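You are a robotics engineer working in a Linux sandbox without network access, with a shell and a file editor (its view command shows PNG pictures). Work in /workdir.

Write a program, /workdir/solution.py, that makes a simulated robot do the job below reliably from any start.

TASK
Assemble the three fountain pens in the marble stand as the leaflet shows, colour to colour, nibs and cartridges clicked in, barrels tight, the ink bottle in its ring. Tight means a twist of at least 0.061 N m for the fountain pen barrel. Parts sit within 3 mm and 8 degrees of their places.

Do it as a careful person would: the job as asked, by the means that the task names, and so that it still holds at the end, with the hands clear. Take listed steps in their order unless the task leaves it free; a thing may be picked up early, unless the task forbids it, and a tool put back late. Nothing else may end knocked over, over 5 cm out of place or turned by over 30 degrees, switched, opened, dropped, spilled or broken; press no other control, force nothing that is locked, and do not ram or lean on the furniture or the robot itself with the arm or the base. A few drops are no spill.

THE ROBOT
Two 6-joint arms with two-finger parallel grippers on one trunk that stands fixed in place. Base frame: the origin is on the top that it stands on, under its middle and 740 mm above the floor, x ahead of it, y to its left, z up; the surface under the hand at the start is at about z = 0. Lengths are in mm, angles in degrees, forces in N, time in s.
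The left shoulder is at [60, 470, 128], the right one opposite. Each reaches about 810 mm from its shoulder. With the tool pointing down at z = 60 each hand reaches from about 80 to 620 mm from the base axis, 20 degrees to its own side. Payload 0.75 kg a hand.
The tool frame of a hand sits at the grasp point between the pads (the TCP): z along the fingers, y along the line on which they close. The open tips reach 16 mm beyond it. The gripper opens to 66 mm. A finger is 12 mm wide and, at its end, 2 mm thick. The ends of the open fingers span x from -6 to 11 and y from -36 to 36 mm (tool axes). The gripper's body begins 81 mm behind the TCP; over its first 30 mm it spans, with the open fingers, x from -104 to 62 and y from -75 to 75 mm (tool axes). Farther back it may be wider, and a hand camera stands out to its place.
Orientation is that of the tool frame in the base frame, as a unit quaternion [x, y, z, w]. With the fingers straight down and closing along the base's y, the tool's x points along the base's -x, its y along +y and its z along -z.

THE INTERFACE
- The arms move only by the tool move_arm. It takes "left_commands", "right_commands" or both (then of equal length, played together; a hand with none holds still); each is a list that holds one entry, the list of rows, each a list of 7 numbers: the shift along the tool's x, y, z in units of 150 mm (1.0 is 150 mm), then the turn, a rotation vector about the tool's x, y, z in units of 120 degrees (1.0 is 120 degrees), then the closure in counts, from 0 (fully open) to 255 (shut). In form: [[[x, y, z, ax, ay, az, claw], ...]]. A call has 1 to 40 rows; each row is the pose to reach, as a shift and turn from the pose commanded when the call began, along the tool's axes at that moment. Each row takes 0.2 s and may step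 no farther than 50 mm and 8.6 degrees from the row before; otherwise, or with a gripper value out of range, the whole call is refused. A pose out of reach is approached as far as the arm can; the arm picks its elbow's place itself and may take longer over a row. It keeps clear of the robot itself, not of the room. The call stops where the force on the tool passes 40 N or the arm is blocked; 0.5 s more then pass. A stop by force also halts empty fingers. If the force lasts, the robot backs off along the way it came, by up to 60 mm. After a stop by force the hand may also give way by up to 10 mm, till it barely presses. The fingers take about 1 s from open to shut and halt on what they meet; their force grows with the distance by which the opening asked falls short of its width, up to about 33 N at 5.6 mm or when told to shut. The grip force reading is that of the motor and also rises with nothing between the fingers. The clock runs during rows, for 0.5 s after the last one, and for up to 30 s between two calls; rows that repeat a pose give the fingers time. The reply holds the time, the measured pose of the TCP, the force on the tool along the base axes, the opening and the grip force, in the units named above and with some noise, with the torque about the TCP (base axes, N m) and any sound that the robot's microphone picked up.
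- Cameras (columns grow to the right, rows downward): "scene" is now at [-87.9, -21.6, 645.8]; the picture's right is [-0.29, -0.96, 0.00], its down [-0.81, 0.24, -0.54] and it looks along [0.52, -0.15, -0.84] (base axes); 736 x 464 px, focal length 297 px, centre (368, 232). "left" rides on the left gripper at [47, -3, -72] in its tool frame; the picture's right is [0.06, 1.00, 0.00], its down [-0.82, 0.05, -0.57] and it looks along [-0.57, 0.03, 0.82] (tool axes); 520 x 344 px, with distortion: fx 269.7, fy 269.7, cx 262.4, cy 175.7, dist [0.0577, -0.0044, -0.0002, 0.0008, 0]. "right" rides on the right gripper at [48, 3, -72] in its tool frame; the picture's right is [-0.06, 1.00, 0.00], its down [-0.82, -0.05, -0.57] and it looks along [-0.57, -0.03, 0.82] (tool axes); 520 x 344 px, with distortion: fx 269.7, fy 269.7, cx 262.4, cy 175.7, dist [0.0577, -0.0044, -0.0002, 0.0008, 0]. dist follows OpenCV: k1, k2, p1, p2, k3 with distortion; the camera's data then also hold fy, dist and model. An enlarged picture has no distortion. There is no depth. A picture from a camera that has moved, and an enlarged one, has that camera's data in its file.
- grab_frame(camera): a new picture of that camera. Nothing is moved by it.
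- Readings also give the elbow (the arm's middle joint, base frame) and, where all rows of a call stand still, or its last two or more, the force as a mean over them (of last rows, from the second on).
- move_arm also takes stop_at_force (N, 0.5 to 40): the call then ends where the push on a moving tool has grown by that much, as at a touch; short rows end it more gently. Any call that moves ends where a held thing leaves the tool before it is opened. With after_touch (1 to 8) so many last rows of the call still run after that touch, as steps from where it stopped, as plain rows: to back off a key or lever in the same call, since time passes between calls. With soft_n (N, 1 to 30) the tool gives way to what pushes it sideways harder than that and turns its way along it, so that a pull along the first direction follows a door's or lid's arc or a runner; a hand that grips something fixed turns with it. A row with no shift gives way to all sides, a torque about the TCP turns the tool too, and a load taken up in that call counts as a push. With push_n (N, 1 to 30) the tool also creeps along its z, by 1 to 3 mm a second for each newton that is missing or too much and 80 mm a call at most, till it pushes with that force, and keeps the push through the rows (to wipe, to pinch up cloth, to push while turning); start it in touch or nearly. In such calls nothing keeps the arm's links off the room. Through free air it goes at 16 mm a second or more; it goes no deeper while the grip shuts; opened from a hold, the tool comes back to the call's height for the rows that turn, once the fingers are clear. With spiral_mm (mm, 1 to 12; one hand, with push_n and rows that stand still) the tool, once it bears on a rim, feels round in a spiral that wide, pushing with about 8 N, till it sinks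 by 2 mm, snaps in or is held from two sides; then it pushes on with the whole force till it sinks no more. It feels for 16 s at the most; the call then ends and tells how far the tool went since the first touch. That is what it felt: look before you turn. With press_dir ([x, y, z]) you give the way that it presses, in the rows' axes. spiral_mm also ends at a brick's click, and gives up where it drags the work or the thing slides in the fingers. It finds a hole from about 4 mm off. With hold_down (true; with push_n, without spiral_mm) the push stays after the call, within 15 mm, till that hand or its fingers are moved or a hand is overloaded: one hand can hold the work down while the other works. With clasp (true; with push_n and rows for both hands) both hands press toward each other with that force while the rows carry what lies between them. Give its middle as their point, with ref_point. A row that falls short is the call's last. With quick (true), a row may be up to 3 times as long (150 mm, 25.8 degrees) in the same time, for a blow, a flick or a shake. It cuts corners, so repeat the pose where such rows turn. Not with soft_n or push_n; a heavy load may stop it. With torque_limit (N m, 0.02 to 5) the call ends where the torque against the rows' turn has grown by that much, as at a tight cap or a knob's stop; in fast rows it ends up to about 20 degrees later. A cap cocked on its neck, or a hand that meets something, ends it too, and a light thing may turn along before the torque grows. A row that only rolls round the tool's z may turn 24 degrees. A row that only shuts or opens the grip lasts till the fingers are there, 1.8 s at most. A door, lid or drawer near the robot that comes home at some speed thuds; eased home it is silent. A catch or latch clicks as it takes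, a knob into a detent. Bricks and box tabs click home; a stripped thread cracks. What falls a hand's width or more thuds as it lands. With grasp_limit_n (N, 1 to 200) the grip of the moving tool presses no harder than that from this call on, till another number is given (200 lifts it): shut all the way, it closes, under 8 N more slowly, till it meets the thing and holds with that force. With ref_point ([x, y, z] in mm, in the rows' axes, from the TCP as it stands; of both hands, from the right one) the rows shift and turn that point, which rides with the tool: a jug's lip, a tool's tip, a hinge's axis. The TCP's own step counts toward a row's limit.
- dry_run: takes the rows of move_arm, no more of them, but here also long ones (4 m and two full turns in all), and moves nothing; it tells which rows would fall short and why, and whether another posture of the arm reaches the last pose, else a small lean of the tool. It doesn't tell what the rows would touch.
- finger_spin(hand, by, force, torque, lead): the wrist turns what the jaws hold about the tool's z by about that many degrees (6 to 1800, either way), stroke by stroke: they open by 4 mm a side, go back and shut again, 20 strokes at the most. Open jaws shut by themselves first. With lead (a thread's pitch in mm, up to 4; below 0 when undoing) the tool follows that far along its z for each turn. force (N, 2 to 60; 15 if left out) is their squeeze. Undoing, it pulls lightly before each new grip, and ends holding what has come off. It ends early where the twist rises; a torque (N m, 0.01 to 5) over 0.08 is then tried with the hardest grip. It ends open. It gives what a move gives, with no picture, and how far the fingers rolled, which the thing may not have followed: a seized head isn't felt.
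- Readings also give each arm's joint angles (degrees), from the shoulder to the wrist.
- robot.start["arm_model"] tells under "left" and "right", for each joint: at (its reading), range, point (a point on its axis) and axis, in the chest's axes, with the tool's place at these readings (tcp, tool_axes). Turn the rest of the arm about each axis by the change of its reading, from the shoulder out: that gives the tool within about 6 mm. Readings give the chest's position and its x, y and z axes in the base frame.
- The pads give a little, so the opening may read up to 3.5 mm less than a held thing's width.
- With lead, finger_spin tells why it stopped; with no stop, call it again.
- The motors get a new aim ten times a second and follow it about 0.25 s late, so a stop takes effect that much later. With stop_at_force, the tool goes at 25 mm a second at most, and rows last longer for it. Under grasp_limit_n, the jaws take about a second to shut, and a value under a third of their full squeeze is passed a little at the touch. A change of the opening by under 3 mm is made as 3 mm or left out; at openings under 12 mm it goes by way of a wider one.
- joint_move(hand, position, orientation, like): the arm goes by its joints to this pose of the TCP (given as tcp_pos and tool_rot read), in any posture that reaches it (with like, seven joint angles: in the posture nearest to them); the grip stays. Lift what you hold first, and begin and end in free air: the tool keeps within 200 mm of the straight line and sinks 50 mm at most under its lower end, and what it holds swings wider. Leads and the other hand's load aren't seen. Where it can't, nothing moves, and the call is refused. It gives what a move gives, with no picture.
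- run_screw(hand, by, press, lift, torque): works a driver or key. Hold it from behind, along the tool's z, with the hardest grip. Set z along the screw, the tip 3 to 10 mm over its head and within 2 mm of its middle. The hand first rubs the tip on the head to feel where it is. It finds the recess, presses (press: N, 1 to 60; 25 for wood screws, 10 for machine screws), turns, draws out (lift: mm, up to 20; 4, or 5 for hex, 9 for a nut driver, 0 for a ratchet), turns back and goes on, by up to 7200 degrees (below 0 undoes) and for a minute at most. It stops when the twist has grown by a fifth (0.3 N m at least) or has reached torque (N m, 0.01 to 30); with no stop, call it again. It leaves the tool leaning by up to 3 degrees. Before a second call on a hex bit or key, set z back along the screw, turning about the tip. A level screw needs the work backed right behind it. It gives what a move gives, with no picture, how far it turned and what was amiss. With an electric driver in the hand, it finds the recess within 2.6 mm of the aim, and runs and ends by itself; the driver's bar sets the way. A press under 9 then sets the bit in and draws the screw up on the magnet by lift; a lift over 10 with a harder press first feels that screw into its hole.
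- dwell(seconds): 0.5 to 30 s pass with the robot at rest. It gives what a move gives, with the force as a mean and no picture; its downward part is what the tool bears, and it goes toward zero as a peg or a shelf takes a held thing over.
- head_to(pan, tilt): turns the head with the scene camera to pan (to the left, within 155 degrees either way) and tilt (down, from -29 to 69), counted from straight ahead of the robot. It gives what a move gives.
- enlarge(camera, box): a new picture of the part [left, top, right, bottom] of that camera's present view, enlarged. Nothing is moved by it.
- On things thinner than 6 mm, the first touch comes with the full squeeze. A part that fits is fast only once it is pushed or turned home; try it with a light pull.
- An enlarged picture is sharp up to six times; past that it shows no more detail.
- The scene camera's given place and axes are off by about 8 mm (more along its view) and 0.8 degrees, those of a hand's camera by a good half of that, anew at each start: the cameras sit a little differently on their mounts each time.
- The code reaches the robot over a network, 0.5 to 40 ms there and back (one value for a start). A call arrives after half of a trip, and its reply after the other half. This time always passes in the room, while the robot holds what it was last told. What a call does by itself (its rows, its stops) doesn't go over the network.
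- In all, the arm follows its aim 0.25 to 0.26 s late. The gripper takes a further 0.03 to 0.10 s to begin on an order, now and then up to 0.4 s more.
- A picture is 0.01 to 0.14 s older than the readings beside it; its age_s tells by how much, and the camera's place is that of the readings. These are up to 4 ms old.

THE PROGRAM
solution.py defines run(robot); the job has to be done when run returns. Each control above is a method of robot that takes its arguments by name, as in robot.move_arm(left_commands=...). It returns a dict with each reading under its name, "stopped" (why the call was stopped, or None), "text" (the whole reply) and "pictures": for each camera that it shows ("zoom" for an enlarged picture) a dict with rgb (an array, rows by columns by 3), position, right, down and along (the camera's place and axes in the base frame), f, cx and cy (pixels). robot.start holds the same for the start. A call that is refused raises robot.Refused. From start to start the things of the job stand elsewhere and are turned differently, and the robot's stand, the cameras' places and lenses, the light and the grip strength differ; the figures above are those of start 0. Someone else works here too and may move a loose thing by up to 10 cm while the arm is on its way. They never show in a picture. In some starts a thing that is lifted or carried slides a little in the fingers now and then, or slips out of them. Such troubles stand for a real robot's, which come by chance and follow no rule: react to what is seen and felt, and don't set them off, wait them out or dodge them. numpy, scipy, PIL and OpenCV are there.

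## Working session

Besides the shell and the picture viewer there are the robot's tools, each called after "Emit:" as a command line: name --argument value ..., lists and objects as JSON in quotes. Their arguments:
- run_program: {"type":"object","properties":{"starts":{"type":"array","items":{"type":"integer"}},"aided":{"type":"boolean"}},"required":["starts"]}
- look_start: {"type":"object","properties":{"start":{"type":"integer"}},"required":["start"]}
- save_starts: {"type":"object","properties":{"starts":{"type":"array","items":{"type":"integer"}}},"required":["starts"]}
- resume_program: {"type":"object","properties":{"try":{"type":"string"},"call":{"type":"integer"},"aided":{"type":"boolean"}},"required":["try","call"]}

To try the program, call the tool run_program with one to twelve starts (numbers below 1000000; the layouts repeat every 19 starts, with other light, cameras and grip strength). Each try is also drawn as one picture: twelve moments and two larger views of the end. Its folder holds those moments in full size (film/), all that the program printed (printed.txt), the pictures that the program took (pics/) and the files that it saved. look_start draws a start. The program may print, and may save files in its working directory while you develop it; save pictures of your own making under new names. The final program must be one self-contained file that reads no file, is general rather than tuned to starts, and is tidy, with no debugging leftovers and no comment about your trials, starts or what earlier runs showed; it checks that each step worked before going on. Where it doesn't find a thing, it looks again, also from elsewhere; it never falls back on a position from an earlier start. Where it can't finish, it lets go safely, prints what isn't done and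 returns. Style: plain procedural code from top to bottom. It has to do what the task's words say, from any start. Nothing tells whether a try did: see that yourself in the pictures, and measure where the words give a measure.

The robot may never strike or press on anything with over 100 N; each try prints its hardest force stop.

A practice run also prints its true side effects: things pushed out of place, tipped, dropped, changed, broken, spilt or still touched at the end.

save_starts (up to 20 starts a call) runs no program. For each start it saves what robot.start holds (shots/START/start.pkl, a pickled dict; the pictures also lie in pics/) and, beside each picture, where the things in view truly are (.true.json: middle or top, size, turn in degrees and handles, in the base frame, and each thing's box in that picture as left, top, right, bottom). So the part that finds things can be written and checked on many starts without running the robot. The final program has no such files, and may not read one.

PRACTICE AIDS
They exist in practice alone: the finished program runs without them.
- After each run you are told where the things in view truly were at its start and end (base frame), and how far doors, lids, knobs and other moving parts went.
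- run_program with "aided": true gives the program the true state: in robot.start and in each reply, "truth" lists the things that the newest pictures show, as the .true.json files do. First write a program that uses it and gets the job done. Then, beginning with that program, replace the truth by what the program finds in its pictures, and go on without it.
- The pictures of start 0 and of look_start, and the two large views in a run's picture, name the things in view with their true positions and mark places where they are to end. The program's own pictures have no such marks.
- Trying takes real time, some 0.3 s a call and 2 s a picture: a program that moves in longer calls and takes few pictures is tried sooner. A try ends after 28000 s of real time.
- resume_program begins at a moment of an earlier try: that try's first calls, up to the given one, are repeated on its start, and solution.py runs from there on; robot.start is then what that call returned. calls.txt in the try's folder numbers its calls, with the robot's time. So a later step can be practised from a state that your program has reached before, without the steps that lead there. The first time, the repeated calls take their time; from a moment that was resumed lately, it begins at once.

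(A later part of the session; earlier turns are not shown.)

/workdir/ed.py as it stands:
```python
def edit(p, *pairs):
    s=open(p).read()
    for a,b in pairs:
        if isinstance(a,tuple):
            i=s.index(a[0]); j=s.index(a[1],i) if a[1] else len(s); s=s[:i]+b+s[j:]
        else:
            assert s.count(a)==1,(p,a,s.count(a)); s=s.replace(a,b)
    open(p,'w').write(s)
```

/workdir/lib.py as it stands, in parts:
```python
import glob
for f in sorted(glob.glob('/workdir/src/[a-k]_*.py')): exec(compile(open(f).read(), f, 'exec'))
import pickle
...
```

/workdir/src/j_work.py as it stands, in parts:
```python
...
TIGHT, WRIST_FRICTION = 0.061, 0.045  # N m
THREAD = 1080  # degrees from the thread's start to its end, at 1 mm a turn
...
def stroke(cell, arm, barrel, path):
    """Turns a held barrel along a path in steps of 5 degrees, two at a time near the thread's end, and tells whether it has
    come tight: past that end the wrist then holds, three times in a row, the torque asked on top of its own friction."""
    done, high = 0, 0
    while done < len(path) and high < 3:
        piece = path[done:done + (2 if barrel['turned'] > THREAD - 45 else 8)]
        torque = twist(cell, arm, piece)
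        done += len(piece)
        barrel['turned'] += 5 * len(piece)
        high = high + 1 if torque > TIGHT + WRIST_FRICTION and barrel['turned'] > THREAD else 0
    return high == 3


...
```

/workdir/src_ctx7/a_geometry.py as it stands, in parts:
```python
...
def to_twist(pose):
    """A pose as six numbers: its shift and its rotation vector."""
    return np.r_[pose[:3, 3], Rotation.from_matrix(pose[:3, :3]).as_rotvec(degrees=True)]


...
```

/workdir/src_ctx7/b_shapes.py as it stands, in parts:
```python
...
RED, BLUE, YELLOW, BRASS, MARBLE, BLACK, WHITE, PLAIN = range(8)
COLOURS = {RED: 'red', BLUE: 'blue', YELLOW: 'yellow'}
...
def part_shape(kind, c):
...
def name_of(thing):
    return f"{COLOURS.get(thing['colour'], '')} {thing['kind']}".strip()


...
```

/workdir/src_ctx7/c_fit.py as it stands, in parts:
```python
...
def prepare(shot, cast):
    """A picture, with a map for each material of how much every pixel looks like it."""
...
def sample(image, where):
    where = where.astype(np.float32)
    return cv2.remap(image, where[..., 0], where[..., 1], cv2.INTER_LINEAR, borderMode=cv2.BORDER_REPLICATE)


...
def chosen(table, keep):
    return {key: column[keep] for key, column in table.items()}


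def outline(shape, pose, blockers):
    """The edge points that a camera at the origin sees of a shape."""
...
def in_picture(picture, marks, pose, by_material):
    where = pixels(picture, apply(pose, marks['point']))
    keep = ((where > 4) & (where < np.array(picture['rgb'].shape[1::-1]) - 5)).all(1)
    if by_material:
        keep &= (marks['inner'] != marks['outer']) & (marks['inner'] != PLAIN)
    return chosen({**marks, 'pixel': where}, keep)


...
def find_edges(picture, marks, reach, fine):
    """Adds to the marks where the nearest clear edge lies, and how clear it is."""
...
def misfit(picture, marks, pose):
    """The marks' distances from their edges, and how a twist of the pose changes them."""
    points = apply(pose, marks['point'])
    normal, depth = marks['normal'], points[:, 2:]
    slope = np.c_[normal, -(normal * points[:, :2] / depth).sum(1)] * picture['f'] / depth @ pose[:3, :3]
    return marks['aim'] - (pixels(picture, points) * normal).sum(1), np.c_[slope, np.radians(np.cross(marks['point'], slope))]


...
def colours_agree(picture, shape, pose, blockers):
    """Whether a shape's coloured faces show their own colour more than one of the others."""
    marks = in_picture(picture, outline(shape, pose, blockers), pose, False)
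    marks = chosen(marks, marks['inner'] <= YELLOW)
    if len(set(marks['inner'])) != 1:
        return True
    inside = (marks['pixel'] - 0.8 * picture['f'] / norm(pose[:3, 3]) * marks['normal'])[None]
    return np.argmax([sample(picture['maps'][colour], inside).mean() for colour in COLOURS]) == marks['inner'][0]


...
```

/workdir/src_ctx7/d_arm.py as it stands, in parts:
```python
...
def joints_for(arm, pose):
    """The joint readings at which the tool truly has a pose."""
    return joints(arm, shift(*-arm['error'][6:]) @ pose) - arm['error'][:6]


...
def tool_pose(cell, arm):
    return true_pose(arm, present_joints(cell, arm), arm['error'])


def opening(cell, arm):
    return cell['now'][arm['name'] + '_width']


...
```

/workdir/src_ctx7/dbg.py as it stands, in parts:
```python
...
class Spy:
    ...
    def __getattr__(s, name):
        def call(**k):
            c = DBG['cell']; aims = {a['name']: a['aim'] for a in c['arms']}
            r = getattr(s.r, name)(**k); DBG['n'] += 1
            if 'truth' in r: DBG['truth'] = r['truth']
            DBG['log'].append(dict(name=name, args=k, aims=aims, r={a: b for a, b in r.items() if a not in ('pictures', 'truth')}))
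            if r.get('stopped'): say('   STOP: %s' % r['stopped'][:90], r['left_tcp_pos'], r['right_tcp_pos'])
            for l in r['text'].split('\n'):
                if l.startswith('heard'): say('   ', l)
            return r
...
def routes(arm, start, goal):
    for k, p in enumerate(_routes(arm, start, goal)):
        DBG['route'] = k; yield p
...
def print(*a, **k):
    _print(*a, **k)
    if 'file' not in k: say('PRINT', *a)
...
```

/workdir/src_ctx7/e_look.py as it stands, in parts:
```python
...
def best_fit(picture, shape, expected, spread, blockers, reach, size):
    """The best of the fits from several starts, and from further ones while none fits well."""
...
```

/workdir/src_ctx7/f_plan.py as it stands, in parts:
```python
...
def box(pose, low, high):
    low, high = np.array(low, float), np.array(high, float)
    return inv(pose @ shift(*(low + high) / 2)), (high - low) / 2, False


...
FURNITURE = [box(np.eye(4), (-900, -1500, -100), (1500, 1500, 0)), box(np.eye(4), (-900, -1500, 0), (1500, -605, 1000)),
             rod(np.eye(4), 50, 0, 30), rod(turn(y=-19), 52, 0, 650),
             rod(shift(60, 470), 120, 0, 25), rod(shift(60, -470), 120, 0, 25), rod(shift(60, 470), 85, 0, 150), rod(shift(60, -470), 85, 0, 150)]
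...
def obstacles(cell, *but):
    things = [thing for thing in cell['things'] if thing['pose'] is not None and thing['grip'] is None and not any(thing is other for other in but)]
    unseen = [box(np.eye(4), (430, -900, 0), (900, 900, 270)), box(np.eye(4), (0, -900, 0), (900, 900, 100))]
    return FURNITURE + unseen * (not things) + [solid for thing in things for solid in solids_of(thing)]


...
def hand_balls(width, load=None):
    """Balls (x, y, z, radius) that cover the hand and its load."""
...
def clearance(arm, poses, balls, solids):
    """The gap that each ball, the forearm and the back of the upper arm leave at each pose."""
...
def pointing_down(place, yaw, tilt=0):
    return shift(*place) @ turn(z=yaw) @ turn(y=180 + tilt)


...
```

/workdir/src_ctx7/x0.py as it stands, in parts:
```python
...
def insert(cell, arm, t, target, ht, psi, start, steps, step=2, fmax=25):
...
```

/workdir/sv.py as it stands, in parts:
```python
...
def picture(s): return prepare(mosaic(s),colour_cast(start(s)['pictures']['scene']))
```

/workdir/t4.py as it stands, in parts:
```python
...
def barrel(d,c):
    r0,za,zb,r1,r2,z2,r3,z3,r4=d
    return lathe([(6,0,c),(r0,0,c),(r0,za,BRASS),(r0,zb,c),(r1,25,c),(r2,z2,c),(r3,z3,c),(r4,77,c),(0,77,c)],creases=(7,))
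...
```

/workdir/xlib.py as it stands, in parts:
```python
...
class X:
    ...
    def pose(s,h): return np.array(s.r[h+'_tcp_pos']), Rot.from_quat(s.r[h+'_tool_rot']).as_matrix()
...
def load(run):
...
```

```bash
cd /workdir; cat > tmp/e.py <<'E'
import sys; sys.path.insert(0,'/workdir')
from ed import edit
edit('src/c_fit.py',
('''"""Whether a shape's coloured faces show their own colour more than one of the others."""''','''"""Whether a shape's coloured faces do not plainly show another part's colour. Glare makes them grey."""'''),
("""    return np.argmax([sample(picture['maps'][colour], inside).mean() for colour in COLOURS]) == marks['inner'][0]
""","""    shares = [sample(picture['maps'][colour], inside).mean() for colour in COLOURS]
    return max(shares) < 0.3 or np.argmax(shares) == marks['inner'][0]
"""))
E
python3 tmp/e.py; cat > tmp/t.py <<'E'
import sys; sys.path.insert(0,'/workdir')
from lib import *
import json
m=pickle.load(open('runs/036_start57/m_031.pkl','rb')); cast=m['shots'][-1][1]
j=json.load(open('runs/035_start57/pics/215_zoom.json')); j['rgb']=cv2.imread('runs/035_start57/pics/215_zoom.png')[:,:,::-1].copy()
p=prepare(j,cast); shape=part_shape('nib',0)
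r=best_fit(p,shape,m['expected'],m['spread'],m['blockers'],40,30); pose=r['pose']; print(r['match'])
marks=in_picture(p,outline(shape,pose,m['blockers']),pose,False); marks=chosen(marks,marks['inner']<=YELLOW)
inside=(marks['pixel']-0.8*p['f']/norm(pose[:3,3])*marks['normal'])[None]
print([round(float(sample(p['maps'][c],inside).mean()),2) for c in COLOURS])
E
python3 tmp/t.py
```

```text
0.47670870751594335
[0.21, 0.18, 0.0]
```

```bash
cd /workdir; cat >> tmp/t.py <<'E'
def draw(picture,shape,blockers,pose):
    im=np.clip(picture['rgb'],0,255).astype(np.uint8).copy()
    m=in_picture(picture,outline(shape,pose,blockers),pose,False); m=find_edges(picture,m,2,True); miss=misfit(picture,m,pose)[0]
    for q,ok in zip(m['pixel'],(np.abs(miss)<1)&(m['clear']>.3)): cv2.circle(im,(int(q[0]*8),int(q[1]*8)),8,(0,255,0) if ok else (255,0,255),-1,cv2.LINE_AA,3)
    return im[:,:,::-1]
ims=[draw(p,shape,m['blockers'],pose),draw(p,shape,m['blockers'],m['expected'])]
p2=prepare(*m['shots'][-1]); ims.append(draw(p2,shape,m['blockers'],m['result']))
for n in (217,240):
    j=json.load(open('runs/035_start57/pics/%d_zoom.json'%n)); j['rgb']=cv2.imread('runs/035_start57/pics/%d_zoom.png'%n)[:,:,::-1].copy(); q=prepare(j,cast)
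    r=best_fit(q,shape,m['expected'],m['spread'],m['blockers'],40,30); print(n,r['match'],to_twist(inv(m['expected'])@r['pose']).round(1)); ims.append(draw(q,shape,m['blockers'],r['pose']))
ims.append(ims[0]*0)
cv2.imwrite('tmp/m.png',cv2.resize(np.vstack([np.hstack(ims[:3]),np.hstack(ims[3:])]),None,fx=.85,fy=.85))
E
python3 tmp/t.py
```

```text
0.47670870751594335
[0.21, 0.18, 0.0]
217 0.514030752413748 [-2.7 -0.1 -0.8 -0.1 -1.1  0. ]
240 0.434641992486026 [-2.4 -0.2 -1.9 -0.2 -1.3  0. ]
```

View /workdir/tmp/m.png

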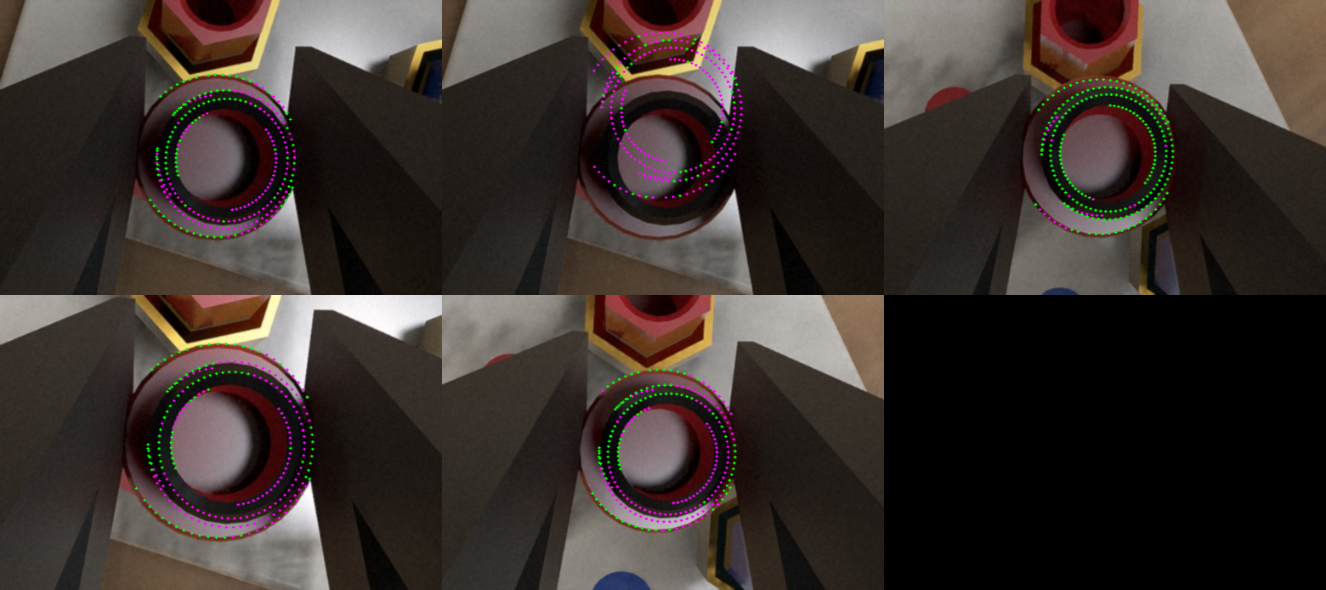

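```bash
cd /workdir; echo "{'stop': True}" > conf.txt; ./build.sh dbg.py
```

```text
(no output)
```

Emit:
run_program --starts '[69,70,71,72,73,74,75,76,77,78,79,80]' --aided false

```text
start 69: the program ran to its end; ended at 1322 s after 766 calls; force stops 0; side effects: none; picture: runs/038_start69/film.png
truly, at the start (base frame, mm): marble pen stand middle [286.0, -131.0, 24.0], turned 0.0 degrees; fountain pen cap middle [417.0, 45.0, 29.0], turned -170.0 degrees; fountain pen cap middle [362.0, 246.0, 29.0], turned -23.0 degrees; fountain pen cap middle [302.0, -25.0, 29.0], turned -165.0 degrees; ink bottle middle [334.0, 78.0, 27.0], turned -155.0 degrees; nib section middle [231.0, 67.0, 44.0], turned 88.0 degrees; ink cartridge middle [124.0, -306.0, 37.0], turned 60.0 degrees; fountain pen barrel middle [196.0, -295.0, 57.0], turned 60.0 degrees; nib section middle [235.0, 156.0, 44.0], turned 88.0 degrees; ink cartridge middle [146.0, -267.0, 37.0], turned 60.0 degrees; fountain pen barrel middle [173.0, -334.0, 57.0], turned 60.0 degrees; nib section middle [233.0, 112.0, 44.0], turned 88.0 degrees; ink cartridge middle [169.0, -228.0, 37.0], turned 60.0 degrees; fountain pen barrel middle [218.0, -256.0, 57.0], turned 60.0 degrees; letter block middle [313.0, 515.0, 21.0], turned -90.0 degrees; thumb nut middle [405.0, 540.0, 7.0], turned 90.0 degrees
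truly, at the end (base frame, mm): marble pen stand middle [286.0, -131.0, 24.0], turned 0.0 degrees; fountain pen cap middle [206.0, -124.0, 53.0], turned 175.0 degrees; fountain pen cap middle [258.0, -125.0, 53.0], turned -125.0 degrees; fountain pen cap middle [310.0, -125.0, 53.0], turned -120.0 degrees; ink bottle middle [368.0, -131.0, 51.0], turned -48.0 degrees; fountain pen barrel middle [206.0, -124.0, 131.0], turned 101.0 degrees; fountain pen barrel middle [258.0, -125.0, 131.0], turned -49.0 degrees; fountain pen barrel middle [310.0, -125.0, 131.0], turned 62.0 degrees; letter block middle [247.0, 465.0, 21.0], turned -90.0 degrees; letter block middle [247.0, 515.0, 21.0], turned -90.0 degrees; letter block middle [313.0, 515.0, 21.0], turned -90.0 degrees; blue type tray middle [280.0, 490.0, 6.0], turned -90.0 degrees; thumb nut middle [405.0, 540.0, 7.0], turned 90.0 degrees; cartridge holder middle [172.0, -282.0, 16.0], turned -120.0 degrees; header stamp block middle [265.0, 720.0, 32.0], turned -90.0 degrees; clamp frame middle [370.0, 720.0, 18.0], turned -90.0 degrees
The three pens and the bottle are in the stand.

start 70: the program ran to its end; ended at 1967 s after 1030 calls; force stops 0; side effects: none; picture: runs/038_start70/film.png
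truly, at the start (base frame, mm): marble pen stand middle [28.0, -204.0, 24.0], turned -81.0 degrees; fountain pen cap middle [505.0, 180.0, 29.0], turned 24.0 degrees; fountain pen cap middle [281.0, -127.0, 29.0], turned -62.0 degrees; fountain pen cap middle [255.0, 25.0, 29.0], turned -19.0 degrees; ink bottle middle [269.0, -39.0, 27.0], turned 45.0 degrees; nib section middle [267.0, 175.0, 44.0], turned 77.0 degrees; ink cartridge middle [269.0, -318.0, 37.0], turned 103.0 degrees; fountain pen barrel middle [314.0, -261.0, 57.0], turned 103.0 degrees; nib section middle [287.0, 263.0, 44.0], turned 77.0 degrees; ink cartridge middle [258.0, -274.0, 37.0], turned 103.0 degrees; fountain pen barrel middle [324.0, -305.0, 57.0], turned 103.0 degrees; nib section middle [277.0, 219.0, 44.0], turned 77.0 degrees; ink cartridge middle [248.0, -230.0, 37.0], turned 103.0 degrees; fountain pen barrel middle [303.0, -217.0, 57.0], turned 103.0 degrees; letter block middle [313.0, 515.0, 21.0], turned -90.0 degrees; thumb nut middle [405.0, 540.0, 7.0], turned 90.0 degrees
truly, at the end (base frame, mm): marble pen stand middle [28.0, -204.0, 24.0], turned -81.0 degrees; fountain pen cap middle [21.0, -124.0, 53.0], turned -86.0 degrees; fountain pen cap middle [30.0, -176.0, 53.0], turned -84.0 degrees; fountain pen cap middle [38.0, -227.0, 53.0], turned 37.0 degrees; ink bottle middle [40.0, -285.0, 51.0], turned -50.0 degrees; fountain pen barrel middle [21.0, -124.0, 131.0], turned 1.0 degrees; fountain pen barrel middle [30.0, -176.0, 131.0], turned 81.0 degrees; nib section middle [38.0, -227.0, 72.0], turned 161.0 degrees; fountain pen barrel middle [38.0, -227.0, 131.0], turned 68.0 degrees; letter block middle [247.0, 465.0, 21.0], turned -90.0 degrees; letter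 block middle [247.0, 515.0, 21.0], turned -90.0 degrees; letter block middle [313.0, 515.0, 21.0], turned -90.0 degrees; blue type tray middle [280.0, 490.0, 6.0], turned -90.0 degrees; thumb nut middle [405.0, 540.0, 7.0], turned 90.0 degrees; cartridge holder middle [287.0, -269.0, 16.0], turned -76.0 degrees; header stamp block middle [265.0, 720.0, 32.0], turned -90.0 degrees
bottle: the right arm has no clear way
The three pens and the bottle are in the stand.

start 71: the program ran to its end; ended at 1349 s after 762 calls; force stops 0; side effects: none; picture: runs/038_start71/film.png
truly, at the start (base frame, mm): marble pen stand middle [190.0, -10.0, 24.0], turned 21.0 degrees; fountain pen cap middle [172.0, 265.0, 29.0], turned -178.0 degrees; fountain pen cap middle [306.0, 356.0, 29.0], turned 78.0 degrees; fountain pen cap middle [112.0, 165.0, 29.0], turned -62.0 degrees; ink bottle middle [365.0, -297.0, 27.0], turned 157.0 degrees; nib section middle [327.0, 159.0, 44.0], turned 77.0 degrees; ink cartridge middle [143.0, -260.0, 37.0], turned 110.0 degrees; fountain pen barrel middle [181.0, -198.0, 57.0], turned 110.0 degrees; nib section middle [348.0, 246.0, 44.0], turned 77.0 degrees; fountain pen barrel middle [196.0, -240.0, 57.0], turned 110.0 degrees; nib section middle [338.0, 203.0, 44.0], turned 77.0 degrees; fountain pen barrel middle [165.0, -156.0, 57.0], turned 110.0 degrees; letter block middle [313.0, 565.0, 21.0], turned -90.0 degrees; thumb nut middle [405.0, 590.0, 7.0], turned 90.0 degrees; letter block middle [247.0, 515.0, 21.0], turned -90.0 degrees; blue type tray middle [280.0, 540.0, 6.0], turned -90.0 degrees
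truly, at the end (base frame, mm): marble pen stand middle [190.0, -10.0, 24.0], turned 21.0 degrees; fountain pen cap middle [113.0, -33.0, 53.0], turned 136.0 degrees; fountain pen cap middle [162.0, -14.0, 53.0], turned 78.0 degrees; fountain pen cap middle [210.0, 4.0, 53.0], turned -43.0 degrees; ink bottle middle [267.0, 19.0, 51.0], turned -122.0 degrees; fountain pen barrel middle [113.0, -33.0, 131.0], turned 67.0 degrees; fountain pen barrel middle [162.0, -14.0, 131.0], turned 129.0 degrees; fountain pen barrel middle [210.0, 4.0, 131.0], turned -38.0 degrees; letter block middle [247.0, 515.0, 21.0], turned -90.0 degrees; letter block middle [247.0, 565.0, 21.0], turned -90.0 degrees; letter block middle [313.0, 565.0, 21.0], turned -90.0 degrees; blue type tray middle [280.0, 540.0, 6.0], turned -90.0 degrees; thumb nut middle [405.0, 590.0, 7.0], turned 90.0 degrees; nib holder middle [308.0, 210.0, 27.0], turned -103.0 degrees; cartridge holder middle [155.0, -208.0, 16.0], turned -70.0 degrees; header stamp block middle [265.0, 770.0, 32.0], turned -90.0 degrees
The three pens and the bottle are in the stand.

start 72: the program ran to its end; ended at 1402 s after 772 calls; force stops 0; side effects: none; picture: runs/038_start72/film.png
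truly, at the start (base frame, mm): marble pen stand middle [251.0, 15.0, 24.0], turned -87.0 degrees; fountain pen cap middle [186.0, 258.0, 29.0], turned 16.0 degrees; fountain pen cap middle [362.0, 346.0, 29.0], turned -79.0 degrees; fountain pen cap middle [337.0, 119.0, 29.0], turned 76.0 degrees; ink bottle middle [379.0, 40.0, 27.0], turned 33.0 degrees; nib section middle [375.0, 190.0, 44.0], turned 91.0 degrees; ink cartridge middle [288.0, -308.0, 37.0], turned 98.0 degrees; fountain pen barrel middle [338.0, -255.0, 57.0], turned 98.0 degrees; nib section middle [373.0, 280.0, 44.0], turned 91.0 degrees; ink cartridge middle [282.0, -263.0, 37.0], turned 98.0 degrees; fountain pen barrel middle [344.0, -300.0, 57.0], turned 98.0 degrees; nib section middle [374.0, 235.0, 44.0], turned 91.0 degrees; ink cartridge middle [275.0, -218.0, 37.0], turned 98.0 degrees; fountain pen barrel middle [332.0, -210.0, 57.0], turned 98.0 degrees; cartridge holder middle [311.0, -259.0, 16.0], turned -82.0 degrees; fountain pen leaflet middle [580.0, 15.0, 133.0], turned -92.0 degrees
truly, at the end (base frame, mm): marble pen stand middle [251.0, 15.0, 24.0], turned -87.0 degrees; fountain pen cap middle [252.0, 95.0, 53.0], turned -88.0 degrees; fountain pen cap middle [256.0, 43.0, 53.0], turned -149.0 degrees; fountain pen cap middle [258.0, -8.0, 53.0], turned -28.0 degrees; ink bottle middle [255.0, -66.0, 51.0], turned 36.0 degrees; nib section middle [252.0, 95.0, 72.0], turned 48.0 degrees; fountain pen barrel middle [252.0, 95.0, 131.0], turned 131.0 degrees; fountain pen barrel middle [256.0, 43.0, 131.0], turned 135.0 degrees; nib section middle [258.0, -8.0, 72.0], turned 49.0 degrees; fountain pen barrel middle [258.0, -8.0, 131.0], turned -49.0 degrees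; letter block middle [247.0, 515.0, 21.0], turned -90.0 degrees; letter block middle [247.0, 565.0, 21.0], turned -90.0 degrees; letter block middle [313.0, 565.0, 21.0], turned -90.0 degrees; blue type tray middle [280.0, 540.0, 6.0], turned -90.0 degrees; thumb nut middle [405.0, 590.0, 7.0], turned 90.0 degrees; cartridge holder middle [310.0, -260.0, 16.0], turned -82.0 degrees
looking round: the left arm has no clear way
The three pens and the bottle are in the stand.

start 73: the program ran to its end; ended at 1473 s after 841 calls; force stops 0; side effects: none; picture: runs/038_start73/film.png
truly, at the start (base frame, mm): marble pen stand middle [181.0, 20.0, 24.0], turned -122.0 degrees; fountain pen cap middle [81.0, 253.0, 29.0], turned -112.0 degrees; fountain pen cap middle [307.0, 45.0, 29.0], turned 143.0 degrees; fountain pen cap middle [391.0, 144.0, 29.0], turned -38.0 degrees; ink bottle middle [396.0, -117.0, 27.0], turned 42.0 degrees; nib section middle [277.0, 236.0, 44.0], turned 95.0 degrees; ink cartridge middle [284.0, -314.0, 37.0], turned 124.0 degrees; fountain pen barrel middle [306.0, -245.0, 57.0], turned 124.0 degrees; nib section middle [270.0, 326.0, 44.0], turned 95.0 degrees; ink cartridge middle [258.0, -277.0, 37.0], turned 124.0 degrees; fountain pen barrel middle [331.0, -282.0, 57.0], turned 124.0 degrees; nib section middle [274.0, 281.0, 44.0], turned 95.0 degrees; ink cartridge middle [233.0, -240.0, 37.0], turned 124.0 degrees; fountain pen barrel middle [280.0, -208.0, 57.0], turned 124.0 degrees; letter block middle [313.0, 565.0, 21.0], turned -90.0 degrees; thumb nut middle [405.0, 590.0, 7.0], turned 90.0 degrees
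truly, at the end (base frame, mm): marble pen stand middle [181.0, 20.0, 24.0], turned -122.0 degrees; fountain pen cap middle [228.0, 84.0, 53.0], turned 173.0 degrees; fountain pen cap middle [201.0, 40.0, 53.0], turned -6.0 degrees; fountain pen cap middle [173.0, -4.0, 53.0], turned 177.0 degrees; ink bottle middle [137.0, -49.0, 51.0], turned 86.0 degrees; fountain pen barrel middle [228.0, 84.0, 131.0], turned -153.0 degrees; fountain pen barrel middle [201.0, 40.0, 131.0], turned 150.0 degrees; fountain pen barrel middle [173.0, -4.0, 131.0], turned 61.0 degrees; letter block middle [247.0, 515.0, 21.0], turned -90.0 degrees; letter block middle [247.0, 565.0, 21.0], turned -90.0 degrees; letter block middle [313.0, 565.0, 21.0], turned -90.0 degrees; blue type tray middle [280.0, 540.0, 6.0], turned -90.0 degrees; nib holder middle [244.0, 279.0, 27.0], turned -85.0 degrees; cartridge holder middle [283.0, -261.0, 16.0], turned -56.0 degrees; thumb nut middle [405.0, 590.0, 7.0], turned 90.0 degrees; header stamp block middle [265.0, 770.0, 32.0], turned -90.0 degrees
The three pens and the bottle are in the stand.

start 74: the program ran to its end; ended at 1381 s after 771 calls; force stops 0; side effects: none; picture: runs/038_start74/film.png
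truly, at the start (base frame, mm): marble pen stand middle [273.0, -28.0, 24.0], turned -86.0 degrees; fountain pen cap middle [366.0, 125.0, 29.0], turned -40.0 degrees; fountain pen cap middle [142.0, -68.0, 29.0], turned 151.0 degrees; fountain pen cap middle [85.0, -81.0, 29.0], turned 59.0 degrees; ink bottle middle [75.0, -197.0, 27.0], turned -33.0 degrees; nib section middle [259.0, 162.0, 44.0], turned 105.0 degrees; ink cartridge middle [233.0, -303.0, 37.0], turned 89.0 degrees; fountain pen barrel middle [291.0, -259.0, 57.0], turned 89.0 degrees; nib section middle [236.0, 249.0, 44.0], turned 105.0 degrees; ink cartridge middle [234.0, -258.0, 37.0], turned 89.0 degrees; fountain pen barrel middle [290.0, -304.0, 57.0], turned 89.0 degrees; nib section middle [248.0, 205.0, 44.0], turned 105.0 degrees; ink cartridge middle [235.0, -213.0, 37.0], turned 89.0 degrees; fountain pen barrel middle [292.0, -214.0, 57.0], turned 89.0 degrees; letter block middle [313.0, 515.0, 21.0], turned -90.0 degrees; thumb nut middle [405.0, 540.0, 7.0], turned 90.0 degrees
truly, at the end (base frame, mm): marble pen stand middle [273.0, -28.0, 24.0], turned -86.0 degrees; fountain pen cap middle [273.0, 53.0, 53.0], turned -149.0 degrees; fountain pen cap middle [276.0, 1.0, 53.0], turned 89.0 degrees; fountain pen cap middle [280.0, -51.0, 53.0], turned 29.0 degrees; ink bottle middle [278.0, -109.0, 51.0], turned 61.0 degrees; fountain pen barrel middle [273.0, 53.0, 131.0], turned 74.0 degrees; fountain pen barrel middle [276.0, 1.0, 131.0], turned -2.0 degrees; fountain pen barrel middle [280.0, -51.0, 131.0], turned 59.0 degrees; letter block middle [247.0, 465.0, 21.0], turned -90.0 degrees; letter block middle [247.0, 515.0, 21.0], turned -90.0 degrees; letter block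 middle [313.0, 515.0, 21.0], turned -90.0 degrees; blue type tray middle [280.0, 490.0, 6.0], turned -90.0 degrees; thumb nut middle [405.0, 540.0, 7.0], turned 90.0 degrees; cartridge holder middle [264.0, -259.0, 16.0], turned -91.0 degrees; nib holder middle [219.0, 197.0, 27.0], turned -75.0 degrees; header stamp block middle [265.0, 720.0, 32.0], turned -90.0 degrees
The three pens and the bottle are in the stand.

start 75: the program ran to its end; ended at 1353 s after 785 calls; force stops 0; side effects: none; picture: runs/038_start75/film.png
truly, at the start (base frame, mm): marble pen stand middle [275.0, -27.0, 24.0], turned -86.0 degrees; fountain pen cap middle [220.0, 325.0, 29.0], turned -63.0 degrees; fountain pen cap middle [94.0, -52.0, 29.0], turned 180.0 degrees; fountain pen cap middle [378.0, 2.0, 29.0], turned -44.0 degrees; ink bottle middle [388.0, -113.0, 27.0], turned 1.0 degrees; nib section middle [123.0, 135.0, 44.0], turned 56.0 degrees; ink cartridge middle [294.0, -284.0, 37.0], turned 65.0 degrees; fountain pen barrel middle [365.0, -267.0, 57.0], turned 65.0 degrees; nib section middle [173.0, 209.0, 44.0], turned 56.0 degrees; fountain pen barrel middle [346.0, -308.0, 57.0], turned 65.0 degrees; nib section middle [148.0, 172.0, 44.0], turned 56.0 degrees; ink cartridge middle [333.0, -202.0, 37.0], turned 65.0 degrees; fountain pen barrel middle [384.0, -227.0, 57.0], turned 65.0 degrees; cartridge holder middle [340.0, -256.0, 16.0], turned -115.0 degrees; nib holder middle [123.0, 189.0, 27.0], turned -124.0 degrees; fountain pen leaflet middle [586.0, -78.0, 133.0], turned -100.0 degrees
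truly, at the end (base frame, mm): marble pen stand middle [275.0, -26.0, 24.0], turned -86.0 degrees; fountain pen cap middle [275.0, 54.0, 53.0], turned -149.0 degrees; fountain pen cap middle [279.0, 2.0, 53.0], turned 89.0 degrees; fountain pen cap middle [283.0, -50.0, 53.0], turned -87.0 degrees; ink bottle middle [281.0, -107.0, 51.0], turned 5.0 degrees; fountain pen barrel middle [275.0, 54.0, 131.0], turned 80.0 degrees; fountain pen barrel middle [279.0, 2.0, 131.0], turned -26.0 degrees; ink cartridge middle [283.0, -50.0, 111.0], turned 23.0 degrees; fountain pen barrel middle [283.0, -50.0, 131.0], turned -21.0 degrees; letter block middle [247.0, 465.0, 21.0], turned -90.0 degrees; letter block middle [247.0, 515.0, 21.0], turned -90.0 degrees; letter block middle [313.0, 515.0, 21.0], turned -90.0 degrees; blue type tray middle [280.0, 490.0, 6.0], turned -90.0 degrees; thumb nut middle [405.0, 540.0, 7.0], turned 90.0 degrees; cartridge holder middle [340.0, -256.0, 16.0], turned -115.0 degrees; header stamp block middle [265.0, 720.0, 32.0], turned -90.0 degrees
The three pens and the bottle are in the stand.

start 76: the program ran to its end; ended at 1370 s after 770 calls; force stops 0; side effects: none; picture: runs/038_start76/film.png
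truly, at the start (base frame, mm): marble pen stand middle [226.0, -106.0, 24.0], turned 169.0 degrees; fountain pen cap middle [418.0, 46.0, 29.0], turned -61.0 degrees; fountain pen cap middle [136.0, 99.0, 29.0], turned -67.0 degrees; fountain pen cap middle [102.0, 194.0, 29.0], turned -6.0 degrees; ink bottle middle [392.0, -366.0, 27.0], turned -49.0 degrees; nib section middle [404.0, 181.0, 44.0], turned 109.0 degrees; fountain pen barrel middle [163.0, -265.0, 57.0], turned 105.0 degrees; nib section middle [374.0, 266.0, 44.0], turned 109.0 degrees; fountain pen barrel middle [174.0, -308.0, 57.0], turned 105.0 degrees; nib section middle [389.0, 224.0, 44.0], turned 109.0 degrees; fountain pen barrel middle [151.0, -221.0, 57.0], turned 105.0 degrees; letter block middle [313.0, 515.0, 21.0], turned -90.0 degrees; thumb nut middle [405.0, 540.0, 7.0], turned 90.0 degrees; letter block middle [247.0, 465.0, 21.0], turned -90.0 degrees; blue type tray middle [280.0, 490.0, 6.0], turned -90.0 degrees; letter block middle [247.0, 515.0, 21.0], turned -90.0 degrees
truly, at the end (base frame, mm): marble pen stand middle [226.0, -106.0, 24.0], turned 169.0 degrees; fountain pen cap middle [304.0, -126.0, 53.0], turned -131.0 degrees; fountain pen cap middle [253.0, -117.0, 53.0], turned 166.0 degrees; fountain pen cap middle [202.0, -107.0, 53.0], turned -132.0 degrees; ink bottle middle [146.0, -90.0, 51.0], turned -120.0 degrees; fountain pen barrel middle [304.0, -126.0, 131.0], turned 109.0 degrees; nib section middle [253.0, -117.0, 72.0], turned -27.0 degrees; fountain pen barrel middle [253.0, -117.0, 131.0], turned -30.0 degrees; fountain pen barrel middle [202.0, -107.0, 131.0], turned -26.0 degrees; letter block middle [247.0, 465.0, 21.0], turned -90.0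 degrees; letter block middle [247.0, 515.0, 21.0], turned -90.0 degrees; letter block middle [313.0, 515.0, 21.0], turned -90.0 degrees; blue type tray middle [280.0, 490.0, 6.0], turned -90.0 degrees; thumb nut middle [405.0, 540.0, 7.0], turned 90.0 degrees; cartridge holder middle [136.0, -272.0, 16.0], turned -76.0 degrees; header stamp block middle [265.0, 720.0, 32.0], turned -90.0 degrees
The three pens and the bottle are in the stand.

start 77: the program ran to its end; ended at 1414 s after 792 calls; force stops 0; side effects: none; picture: runs/038_start77/film.png
truly, at the start (base frame, mm): marble pen stand middle [294.0, -30.0, 24.0], turned -89.0 degrees; fountain pen cap middle [152.0, 173.0, 29.0], turned -117.0 degrees; fountain pen cap middle [168.0, -119.0, 29.0], turned -53.0 degrees; fountain pen cap middle [83.0, 0.0, 29.0], turned 92.0 degrees; ink bottle middle [430.0, -2.0, 27.0], turned -28.0 degrees; nib section middle [323.0, 185.0, 44.0], turned 80.0 degrees; fountain pen barrel middle [147.0, -235.0, 57.0], turned 85.0 degrees; nib section middle [339.0, 274.0, 44.0], turned 80.0 degrees; fountain pen barrel middle [143.0, -280.0, 57.0], turned 85.0 degrees; nib section middle [331.0, 229.0, 44.0], turned 80.0 degrees; fountain pen barrel middle [151.0, -190.0, 57.0], turned 85.0 degrees; nib holder middle [301.0, 235.0, 27.0], turned -100.0 degrees; fountain pen leaflet middle [597.0, -40.0, 133.0], turned -97.0 degrees; cartridge holder middle [120.0, -232.0, 16.0], turned -95.0 degrees
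truly, at the end (base frame, mm): marble pen stand middle [294.0, -30.0, 24.0], turned -89.0 degrees; fountain pen cap middle [298.0, 50.0, 53.0], turned 146.0 degrees; fountain pen cap middle [299.0, -2.0, 53.0], turned -154.0 degrees; fountain pen cap middle [300.0, -54.0, 53.0], turned 26.0 degrees; ink bottle middle [296.0, -112.0, 51.0], turned -12.0 degrees; nib section middle [298.0, 50.0, 72.0], turned 32.0 degrees; fountain pen barrel middle [298.0, 50.0, 131.0], turned -158.0 degrees; fountain pen barrel middle [299.0, -2.0, 131.0], turned 142.0 degrees; nib section middle [300.0, -54.0, 72.0], turned 151.0 degrees; fountain pen barrel middle [300.0, -54.0, 131.0], turned 52.0 degrees; letter block middle [247.0, 465.0, 21.0], turned -90.0 degrees; letter block middle [247.0, 515.0, 21.0], turned -90.0 degrees; letter block middle [313.0, 515.0, 21.0], turned -90.0 degrees; blue type tray middle [280.0, 490.0, 6.0], turned -90.0 degrees; thumb nut middle [405.0, 540.0, 7.0], turned 90.0 degrees; nib holder middle [301.0, 235.0, 27.0], turned -100.0 degrees
The three pens and the bottle are in the stand.

start 78: the program ran to its end; ended at 1371 s after 774 calls; force stops 0; side effects: none; picture: runs/038_start78/film.png
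truly, at the start (base frame, mm): marble pen stand middle [157.0, -54.0, 24.0], turned -90.0 degrees; fountain pen cap middle [306.0, 256.0, 29.0], turned 126.0 degrees; fountain pen cap middle [262.0, 6.0, 29.0], turned 84.0 degrees; fountain pen cap middle [305.0, -33.0, 29.0], turned -174.0 degrees; ink bottle middle [342.0, -94.0, 27.0], turned -5.0 degrees; nib section middle [298.0, 91.0, 44.0], turned 84.0 degrees; ink cartridge middle [173.0, -345.0, 37.0], turned 113.0 degrees; fountain pen barrel middle [208.0, -282.0, 57.0], turned 113.0 degrees; nib section middle [308.0, 181.0, 44.0], turned 84.0 degrees; ink cartridge middle [155.0, -304.0, 37.0], turned 113.0 degrees; fountain pen barrel middle [225.0, -323.0, 57.0], turned 113.0 degrees; nib section middle [303.0, 136.0, 44.0], turned 84.0 degrees; ink cartridge middle [138.0, -262.0, 37.0], turned 113.0 degrees; fountain pen barrel middle [191.0, -240.0, 57.0], turned 113.0 degrees; letter block middle [313.0, 515.0, 21.0], turned -90.0 degrees; thumb nut middle [405.0, 540.0, 7.0], turned 90.0 degrees
truly, at the end (base frame, mm): marble pen stand middle [157.0, -54.0, 24.0], turned -90.0 degrees; fountain pen cap middle [163.0, 26.0, 53.0], turned 25.0 degrees; fountain pen cap middle [163.0, -25.0, 53.0], turned 29.0 degrees; fountain pen cap middle [163.0, -78.0, 53.0], turned 85.0 degrees; ink bottle middle [157.0, -135.0, 51.0], turned 100.0 degrees; fountain pen barrel middle [163.0, 26.0, 131.0], turned -177.0 degrees; fountain pen barrel middle [163.0, -26.0, 131.0], turned 21.0 degrees; fountain pen barrel middle [163.0, -78.0, 131.0], turned 17.0 degrees; letter block middle [247.0, 465.0, 21.0], turned -90.0 degrees; letter block middle [247.0, 515.0, 21.0], turned -90.0 degrees; letter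 block middle [313.0, 515.0, 21.0], turned -90.0 degrees; blue type tray middle [280.0, 490.0, 6.0], turned -90.0 degrees; cartridge holder middle [183.0, -292.0, 16.0], turned -67.0 degrees; thumb nut middle [405.0, 540.0, 7.0], turned 90.0 degrees; header stamp block middle [265.0, 720.0, 32.0], turned -90.0 degrees; clamp frame middle [370.0, 720.0, 18.0], turned -90.0 degrees
red cartridge: the right arm has no clear way
The three pens and the bottle are in the stand.

start 79: the program ran to its end; ended at 1402 s after 765 calls; force stops 0; side effects: none; picture: runs/038_start79/film.png
truly, at the start (base frame, mm): marble pen stand middle [317.0, -51.0, 24.0], turned 116.0 degrees; fountain pen cap middle [126.0, -17.0, 29.0], turned 93.0 degrees; fountain pen cap middle [107.0, -77.0, 29.0], turned -153.0 degrees; fountain pen cap middle [197.0, 18.0, 29.0], turned -129.0 degrees; ink bottle middle [363.0, -310.0, 27.0], turned 50.0 degrees; nib section middle [183.0, 155.0, 44.0], turned 96.0 degrees; ink cartridge middle [225.0, -310.0, 37.0], turned 90.0 degrees; fountain pen barrel middle [282.0, -265.0, 57.0], turned 90.0 degrees; nib section middle [174.0, 245.0, 44.0], turned 96.0 degrees; ink cartridge middle [225.0, -265.0, 37.0], turned 90.0 degrees; fountain pen barrel middle [282.0, -310.0, 57.0], turned 90.0 degrees; nib section middle [179.0, 200.0, 44.0], turned 96.0 degrees; ink cartridge middle [225.0, -220.0, 37.0], turned 90.0 degrees; fountain pen barrel middle [282.0, -220.0, 57.0], turned 90.0 degrees; letter block middle [313.0, 515.0, 21.0], turned -90.0 degrees; thumb nut middle [405.0, 540.0, 7.0], turned 90.0 degrees
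truly, at the end (base frame, mm): marble pen stand middle [317.0, -51.0, 24.0], turned 116.0 degrees; fountain pen cap middle [347.0, -126.0, 53.0], turned -128.0 degrees; fountain pen cap middle [324.0, -79.0, 53.0], turned -7.0 degrees; fountain pen cap middle [301.0, -32.0, 53.0], turned -9.0 degrees; ink bottle middle [281.0, 23.0, 51.0], turned -45.0 degrees; fountain pen barrel middle [347.0, -126.0, 131.0], turned -158.0 degrees; fountain pen barrel middle [324.0, -79.0, 131.0], turned -169.0 degrees; fountain pen barrel middle [301.0, -32.0, 131.0], turned 142.0 degrees; letter block middle [247.0, 465.0, 21.0], turned -90.0 degrees; letter block middle [247.0, 515.0, 21.0], turned -90.0 degrees; letter block middle [313.0, 515.0, 21.0], turned -90.0 degrees; blue type tray middle [280.0, 490.0, 6.0], turned -90.0 degrees; thumb nut middle [405.0, 540.0, 7.0], turned 90.0 degrees; cartridge holder middle [255.0, -265.0, 16.0], turned -90.0 degrees; header stamp block middle [265.0, 720.0, 32.0], turned -90.0 degrees; clamp frame middle [370.0, 720.0, 18.0], turned -90.0 degrees
The three pens and the bottle are in the stand.

start 80: the program ran to its end; ended at 1412 s after 785 calls; force stops 0; side effects: none; picture: runs/038_start80/film.png
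truly, at the start (base frame, mm): marble pen stand middle [249.0, -51.0, 24.0], turned -76.0 degrees; fountain pen cap middle [420.0, 187.0, 29.0], turned 98.0 degrees; fountain pen cap middle [374.0, -113.0, 29.0], turned 140.0 degrees; fountain pen cap middle [327.0, 163.0, 29.0], turned -118.0 degrees; ink bottle middle [82.0, -39.0, 27.0], turned -5.0 degrees; nib section middle [184.0, 138.0, 44.0], turned 85.0 degrees; ink cartridge middle [266.0, -309.0, 37.0], turned 74.0 degrees; fountain pen barrel middle [333.0, -281.0, 57.0], turned 74.0 degrees; nib section middle [193.0, 228.0, 44.0], turned 85.0 degrees; ink cartridge middle [278.0, -265.0, 37.0], turned 74.0 degrees; fountain pen barrel middle [320.0, -324.0, 57.0], turned 74.0 degrees; nib section middle [189.0, 183.0, 44.0], turned 85.0 degrees; ink cartridge middle [290.0, -222.0, 37.0], turned 74.0 degrees; fountain pen barrel middle [345.0, -238.0, 57.0], turned 74.0 degrees; nib holder middle [159.0, 186.0, 27.0], turned -95.0 degrees; cartridge holder middle [307.0, -274.0, 16.0], turned -106.0 degrees
truly, at the end (base frame, mm): marble pen stand middle [249.0, -50.0, 24.0], turned -76.0 degrees; fountain pen cap middle [236.0, 29.0, 53.0], turned 39.0 degrees; fountain pen cap middle [248.0, -22.0, 53.0], turned 41.0 degrees; fountain pen cap middle [261.0, -72.0, 53.0], turned 160.0 degrees; ink bottle middle [269.0, -129.0, 51.0], turned -37.0 degrees; fountain pen barrel middle [236.0, 29.0, 131.0], turned 22.0 degrees; fountain pen barrel middle [248.0, -22.0, 131.0], turned -5.0 degrees; ink cartridge middle [260.0, -72.0, 111.0], turned 25.0 degrees; fountain pen barrel middle [261.0, -72.0, 131.0], turned -5.0 degrees; letter block middle [247.0, 465.0, 21.0], turned -90.0 degrees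; letter block middle [247.0, 515.0, 21.0], turned -90.0 degrees; letter block middle [313.0, 515.0, 21.0], turned -90.0 degrees; blue type tray middle [280.0, 490.0, 6.0], turned -90.0 degrees; thumb nut middle [405.0, 540.0, 7.0], turned 90.0 degrees; cartridge holder middle [307.0, -274.0, 16.0], turned -106.0 degrees; header stamp block middle [265.0, 720.0, 32.0], turned -90.0 degrees
The three pens and the bottle are in the stand.
```

```bash
cd /workdir; for s in 70 72 78; do echo "-- $s"; grep -B5 -A6 "no clear way" runs/038_start$s/trace.txt | cut -c1-170; done; cat > k3.py <<'E'
import sys,re,numpy as np
free=[];tot=[];tail=[]
for d in sys.argv[1:]:
    t=0;seq=[]
    for l in open(d+'/trace.txt'):
        if 'stroke' in l and 'choose' not in l:
            for a,v in re.findall(r'(\d+):(-?\d+)',l):
                t+=int(a); seq.append((t,int(v)))
            if 'True' in l:
                free+=[v for a,v in seq if a<1060]; tot.append(t); tail.append([v for a,v in seq if a>1060]); t=0; seq=[]
print('free',np.percentile(free,[50,90,99,100]),'over',np.mean(np.array(free)>106).round(3),'totals',sorted(tot))
for s in sorted(tail,key=lambda s:sum(s[-3:]))[:6]+sorted(tail,key=len)[-3:]: print(s)
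E
python3 k3.py runs/038_start*
```

```text
-- 70
[992]   look #91 bottle m0.93 L238 moved [-2.5  6.7 -2.4] lean [0.3 0.4] yaw -0.0 
[992]   plan_grasp right around 105 tilt -54 cost 4.1
[996]   look #92 bottle m0.88 L234 moved [ 0.2 -0.2  0.2] lean [0.3 0.4] yaw 0.0 
[1002]   creep left 0.8: -1.2,0.0,0 -0.6,1.3,2 -0.4,-0.3,-2 0.6,-0.5,1 0.5,1.2,0
[1004]   side_view off [-18.4  18.4   4. ] worth 106
[1004] PRINT bottle: the right arm has no clear way
[1010]   side_view off [-18.4  18.4   4. ] worth 106
[1013]   look #93 stand m0.81 L286 moved [-1.   1.4 -0.6] lean [0.8 0.2] yaw 1.3 
[1014]   load #94 m0.87 tip moved [ 0.9 -0.3 -0. ] turn [-0.   0.2 -0.2] 
[1023]   creep left 3.4: 1.7,-0.4,-0 1.0,-0.7,0 0.7,-0.6,-0 -0.4,0.7,0 -0.2,0.7,-0 0.2,-0.0,0 0.1,-0.1,-0 -0.3,-0.5,-3
[1023]   lower [-0.5  0.2  0.4  0.3  0.1  0.4] F [-4.6 -3.3 20.1] w 25.6 g 32
[1027]   look #95 bottle m0.89 L213 moved [-0.6 -0.3 -0.2] lean [0.7 0.2] yaw 0.4 
-- 72
[0] PRINT looking round: the left arm has no clear way
[14] saved red_cap
[14] === red cap t=22 real 75
[14]   plan_grasp left around 30 tilt 0 cost 0.5
[28]   look #3 stand m0.92 L1241 moved [-8.8 -0.9 -3.1] lean [-2.5 -1.4] yaw -0.3 
[28]     misses [0.3]
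[30]   look #4 stand m0.91 L1289 moved [ 0.7 -0.4 -0.1] lean [-0.8  0.2] yaw 0.1 
-- 78
[310]   look #43 red cartridge m1.00 L34 moved [-2.1 -1.3  1. ] lean [0.1 0.3] yaw -0.1 
[310]   plan_grasp right around 30 tilt 15 cost 4.2
[314]   look #44 red cartridge m1.00 L41 moved [-0.3 -0.1  0.2] lean [0.4 0.6] yaw 0.0 
[320]   creep left 0.1: -1.1,-0.8,-0 -0.4,0.2,0 0.5,0.4,-1 -0.1,-0.4,-0 -0.6,-0.2,0
[322]   side_view off [-18.4 -18.4   4. ] worth 243
[322] PRINT red cartridge: the right arm has no clear way
[328]   side_view off [-11.3  11.3   4. ] worth 220
[331]   look #45 red cap m0.84 L183 moved [-0.8 -0.8  0.3] lean [0.3 0.2] yaw 0.2 
[332]   load #46 m0.86 tip moved [-0.7 -0.2 -0.3] turn [ 0.2 -0.3  0. ] 
[342]   creep left 6.0: 1.2,-0.2,0 -0.5,0.1,-1 -0.7,-0.7,-1 -0.5,0.4,1 -0.9,-0.3,-1 0.1,-1.3,-2 0.1,-1.8,-2 0.3,-1.4,-3 0.3,-3.0,-6
[342]   lower [ 0.3 -3.   3.  -1.5  0.1  0.3] F [ 0.   6.9 14.7] w 5.9 g 33
[343]     heard: snap
free [ 46.   73.4 104.  131. ] over 0.008 totals [1105, 1115, 1115, 1115, 1115, 1115, 1115, 1115, 1115, 1115, 1115, 1115, 1115, 1115, 1115, 1115, 1115, 1115, 1115, 1125, 1125, 1125, 1125, 1125, 1125, 1125, 1125, 1125, 1125, 1125, 1125, 1130, 1130, 1135, 1135, 1140]
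[92, 121, 112, 149]
[38, 51, 108, 117, 162]
[50, 59, 115, 126, 148]
[32, 17, 114, 127, 155]
[83, 101, 114, 107, 176]
[47, 76, 110, 134, 157]
[113, 60, 137, 96, 159, 144, 150]
[51, 23, 31, 80, 171, 217, 216]
[37, 77, 42, 38, 56, 132, 172, 156]
```

```bash
cd /workdir; cat > tmp/e.py <<'E'
import sys; sys.path.insert(0,'/workdir')
from ed import edit
edit('src/j_work.py',
("come tight: past that end the wrist then holds, three times in a row, the torque","come tight: past that end the wrist then holds, at four steps, the torque"),
("while done < len(path) and high < 3:","while done < len(path) and high < 4:"),
("        high = high + 1 if torque > TIGHT + WRIST_FRICTION and barrel['turned'] > THREAD else 0\n    return high == 3","        high += torque > TIGHT + WRIST_FRICTION and barrel['turned'] > THREAD\n    return high == 4"))
E
python3 tmp/e.py; cat > tmp/t.py <<'E'
import sys; sys.path.insert(0,'/workdir')
from lib import *
np.set_printoptions(precision=1,suppress=True,linewidth=200)
def report(arm,start,goal,balls,solids):
    print('q start',joints_for(arm,start),'goal',joints_for(arm,goal)); ends=clearance(arm,[start,goal],balls,solids).min(1); print('ends',ends)
    out=[]
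    for k,path in enumerate(routes(arm,start,goal)):
        c=clearance(arm,path,balls,solids); i,b=np.unravel_index(c.argmin(),c.shape)
        s=np.argmin([clearance(arm,[path[i]],balls,[x])[0,b] for x in solids])
        out.append((c.min(),k,i,len(path),balls[b] if b<len(balls) else b-len(balls),s,path[i][:3,3]))
    for o in sorted(out,key=lambda o:-o[0])[:4]: print('%.1f'%o[0],*o[1:])
# 72
log=pickle.load(open('runs/038_start72/log.pkl','rb')); cell=pickle.load(open('runs/038_start72/cell_red_cap.pkl','rb')); cell['now']=log[0]['r']
arm=cell['arms'][0]; arm['error']=np.zeros(9); print(cell['now']['left_tcp_pos'])
unseen=[box(np.eye(4),(430,-900,0),(900,900,270)),box(np.eye(4),(0,-900,0),(900,900,100))]
report(arm,tool_pose(cell,arm),pointing_down((230,470,330),0),hand_balls(66),FURNITURE+unseen)
for d,name,n,m in (('78','red_cartridge',322,330),('70','bottle',1004,1012)):
    log=pickle.load(open('runs/038_start%s/log.pkl'%d,'rb')); cell=pickle.load(open('runs/038_start%s/cell_%s.pkl'%(d,name),'rb'))
    arm=cell['arms'][1]; part=[p for p in cell['parts'] if name_of(p).replace(' ','_')==name][0]
    cell['now']=log[n-2]['r']; part['grip']=inv(tool_pose(cell,arm))@part['pose']; arm['load']=part
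    cell['now']=log[m-1]['r']; goal=tool_pose(cell,arm); cell['now']=log[n-1]['r']
    report(arm,tool_pose(cell,arm),goal,hand_balls(opening(cell,arm),part),obstacles(cell))
E
python3 tmp/t.py
```

```text
[351.5, 30.2, 221.8]
q start [-56.5  47.9  15.1  -0.  117.6 -56.1] goal [  0.  -31.7  99.1   0.  112.6   0. ]
ends [ 25.6 164.6]
-6.4 13 0 43 [-104.  -75.  -81.    6.] 8 [366.5  61.1 204.5]
-11.0 8 0 36 [-104.  -75.  -81.    6.] 8 [360.5  59.8 201.9]
-17.2 3 0 31 [-104.  -75.  -81.    6.] 8 [356.6  58.7 197.8]
-18.8 1 0 29 [-104.  -75.  -81.    6.] 8 [355.8  58.5 196.6]
q start [ 43.9 -18.3 139.4   5.2  72.2  13.3] goal [  85.    24.6   69.4  -11.2   75.8 -121.7]
ends [10.7 25.7]
1.7 4 1 29 4 1 [ 173.4 -337.1  117.9]
1.7 6 1 33 4 1 [ 173.4 -337.1  117.9]
1.7 11 1 49 4 1 [ 173.4 -337.1  117.9]
1.7 17 1 52 4 1 [ 173.4 -337.1  117.9]
q start [  49.1   19.1  115.5   76.7   41.4 -116.2] goal [140.7   0.5 132.6 -40.3  87.7 149.5]
ends [ 7.7 18.8]
7.4 24 26 59 [25.5 -1.1 17.5 22. ] 18 [  35.6 -145.1  214.7]
-14.2 9 17 52 [18.3 -1.  12.2 22. ] 14 [  30.2 -121.7   95. ]
-15.3 14 17 54 [18.3 -1.  12.2 22. ] 14 [  24.5 -123.8  118.2]
-15.5 19 17 56 [18.3 -1.  12.2 22. ] 14 [  22.7 -122.8  139.9]
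```

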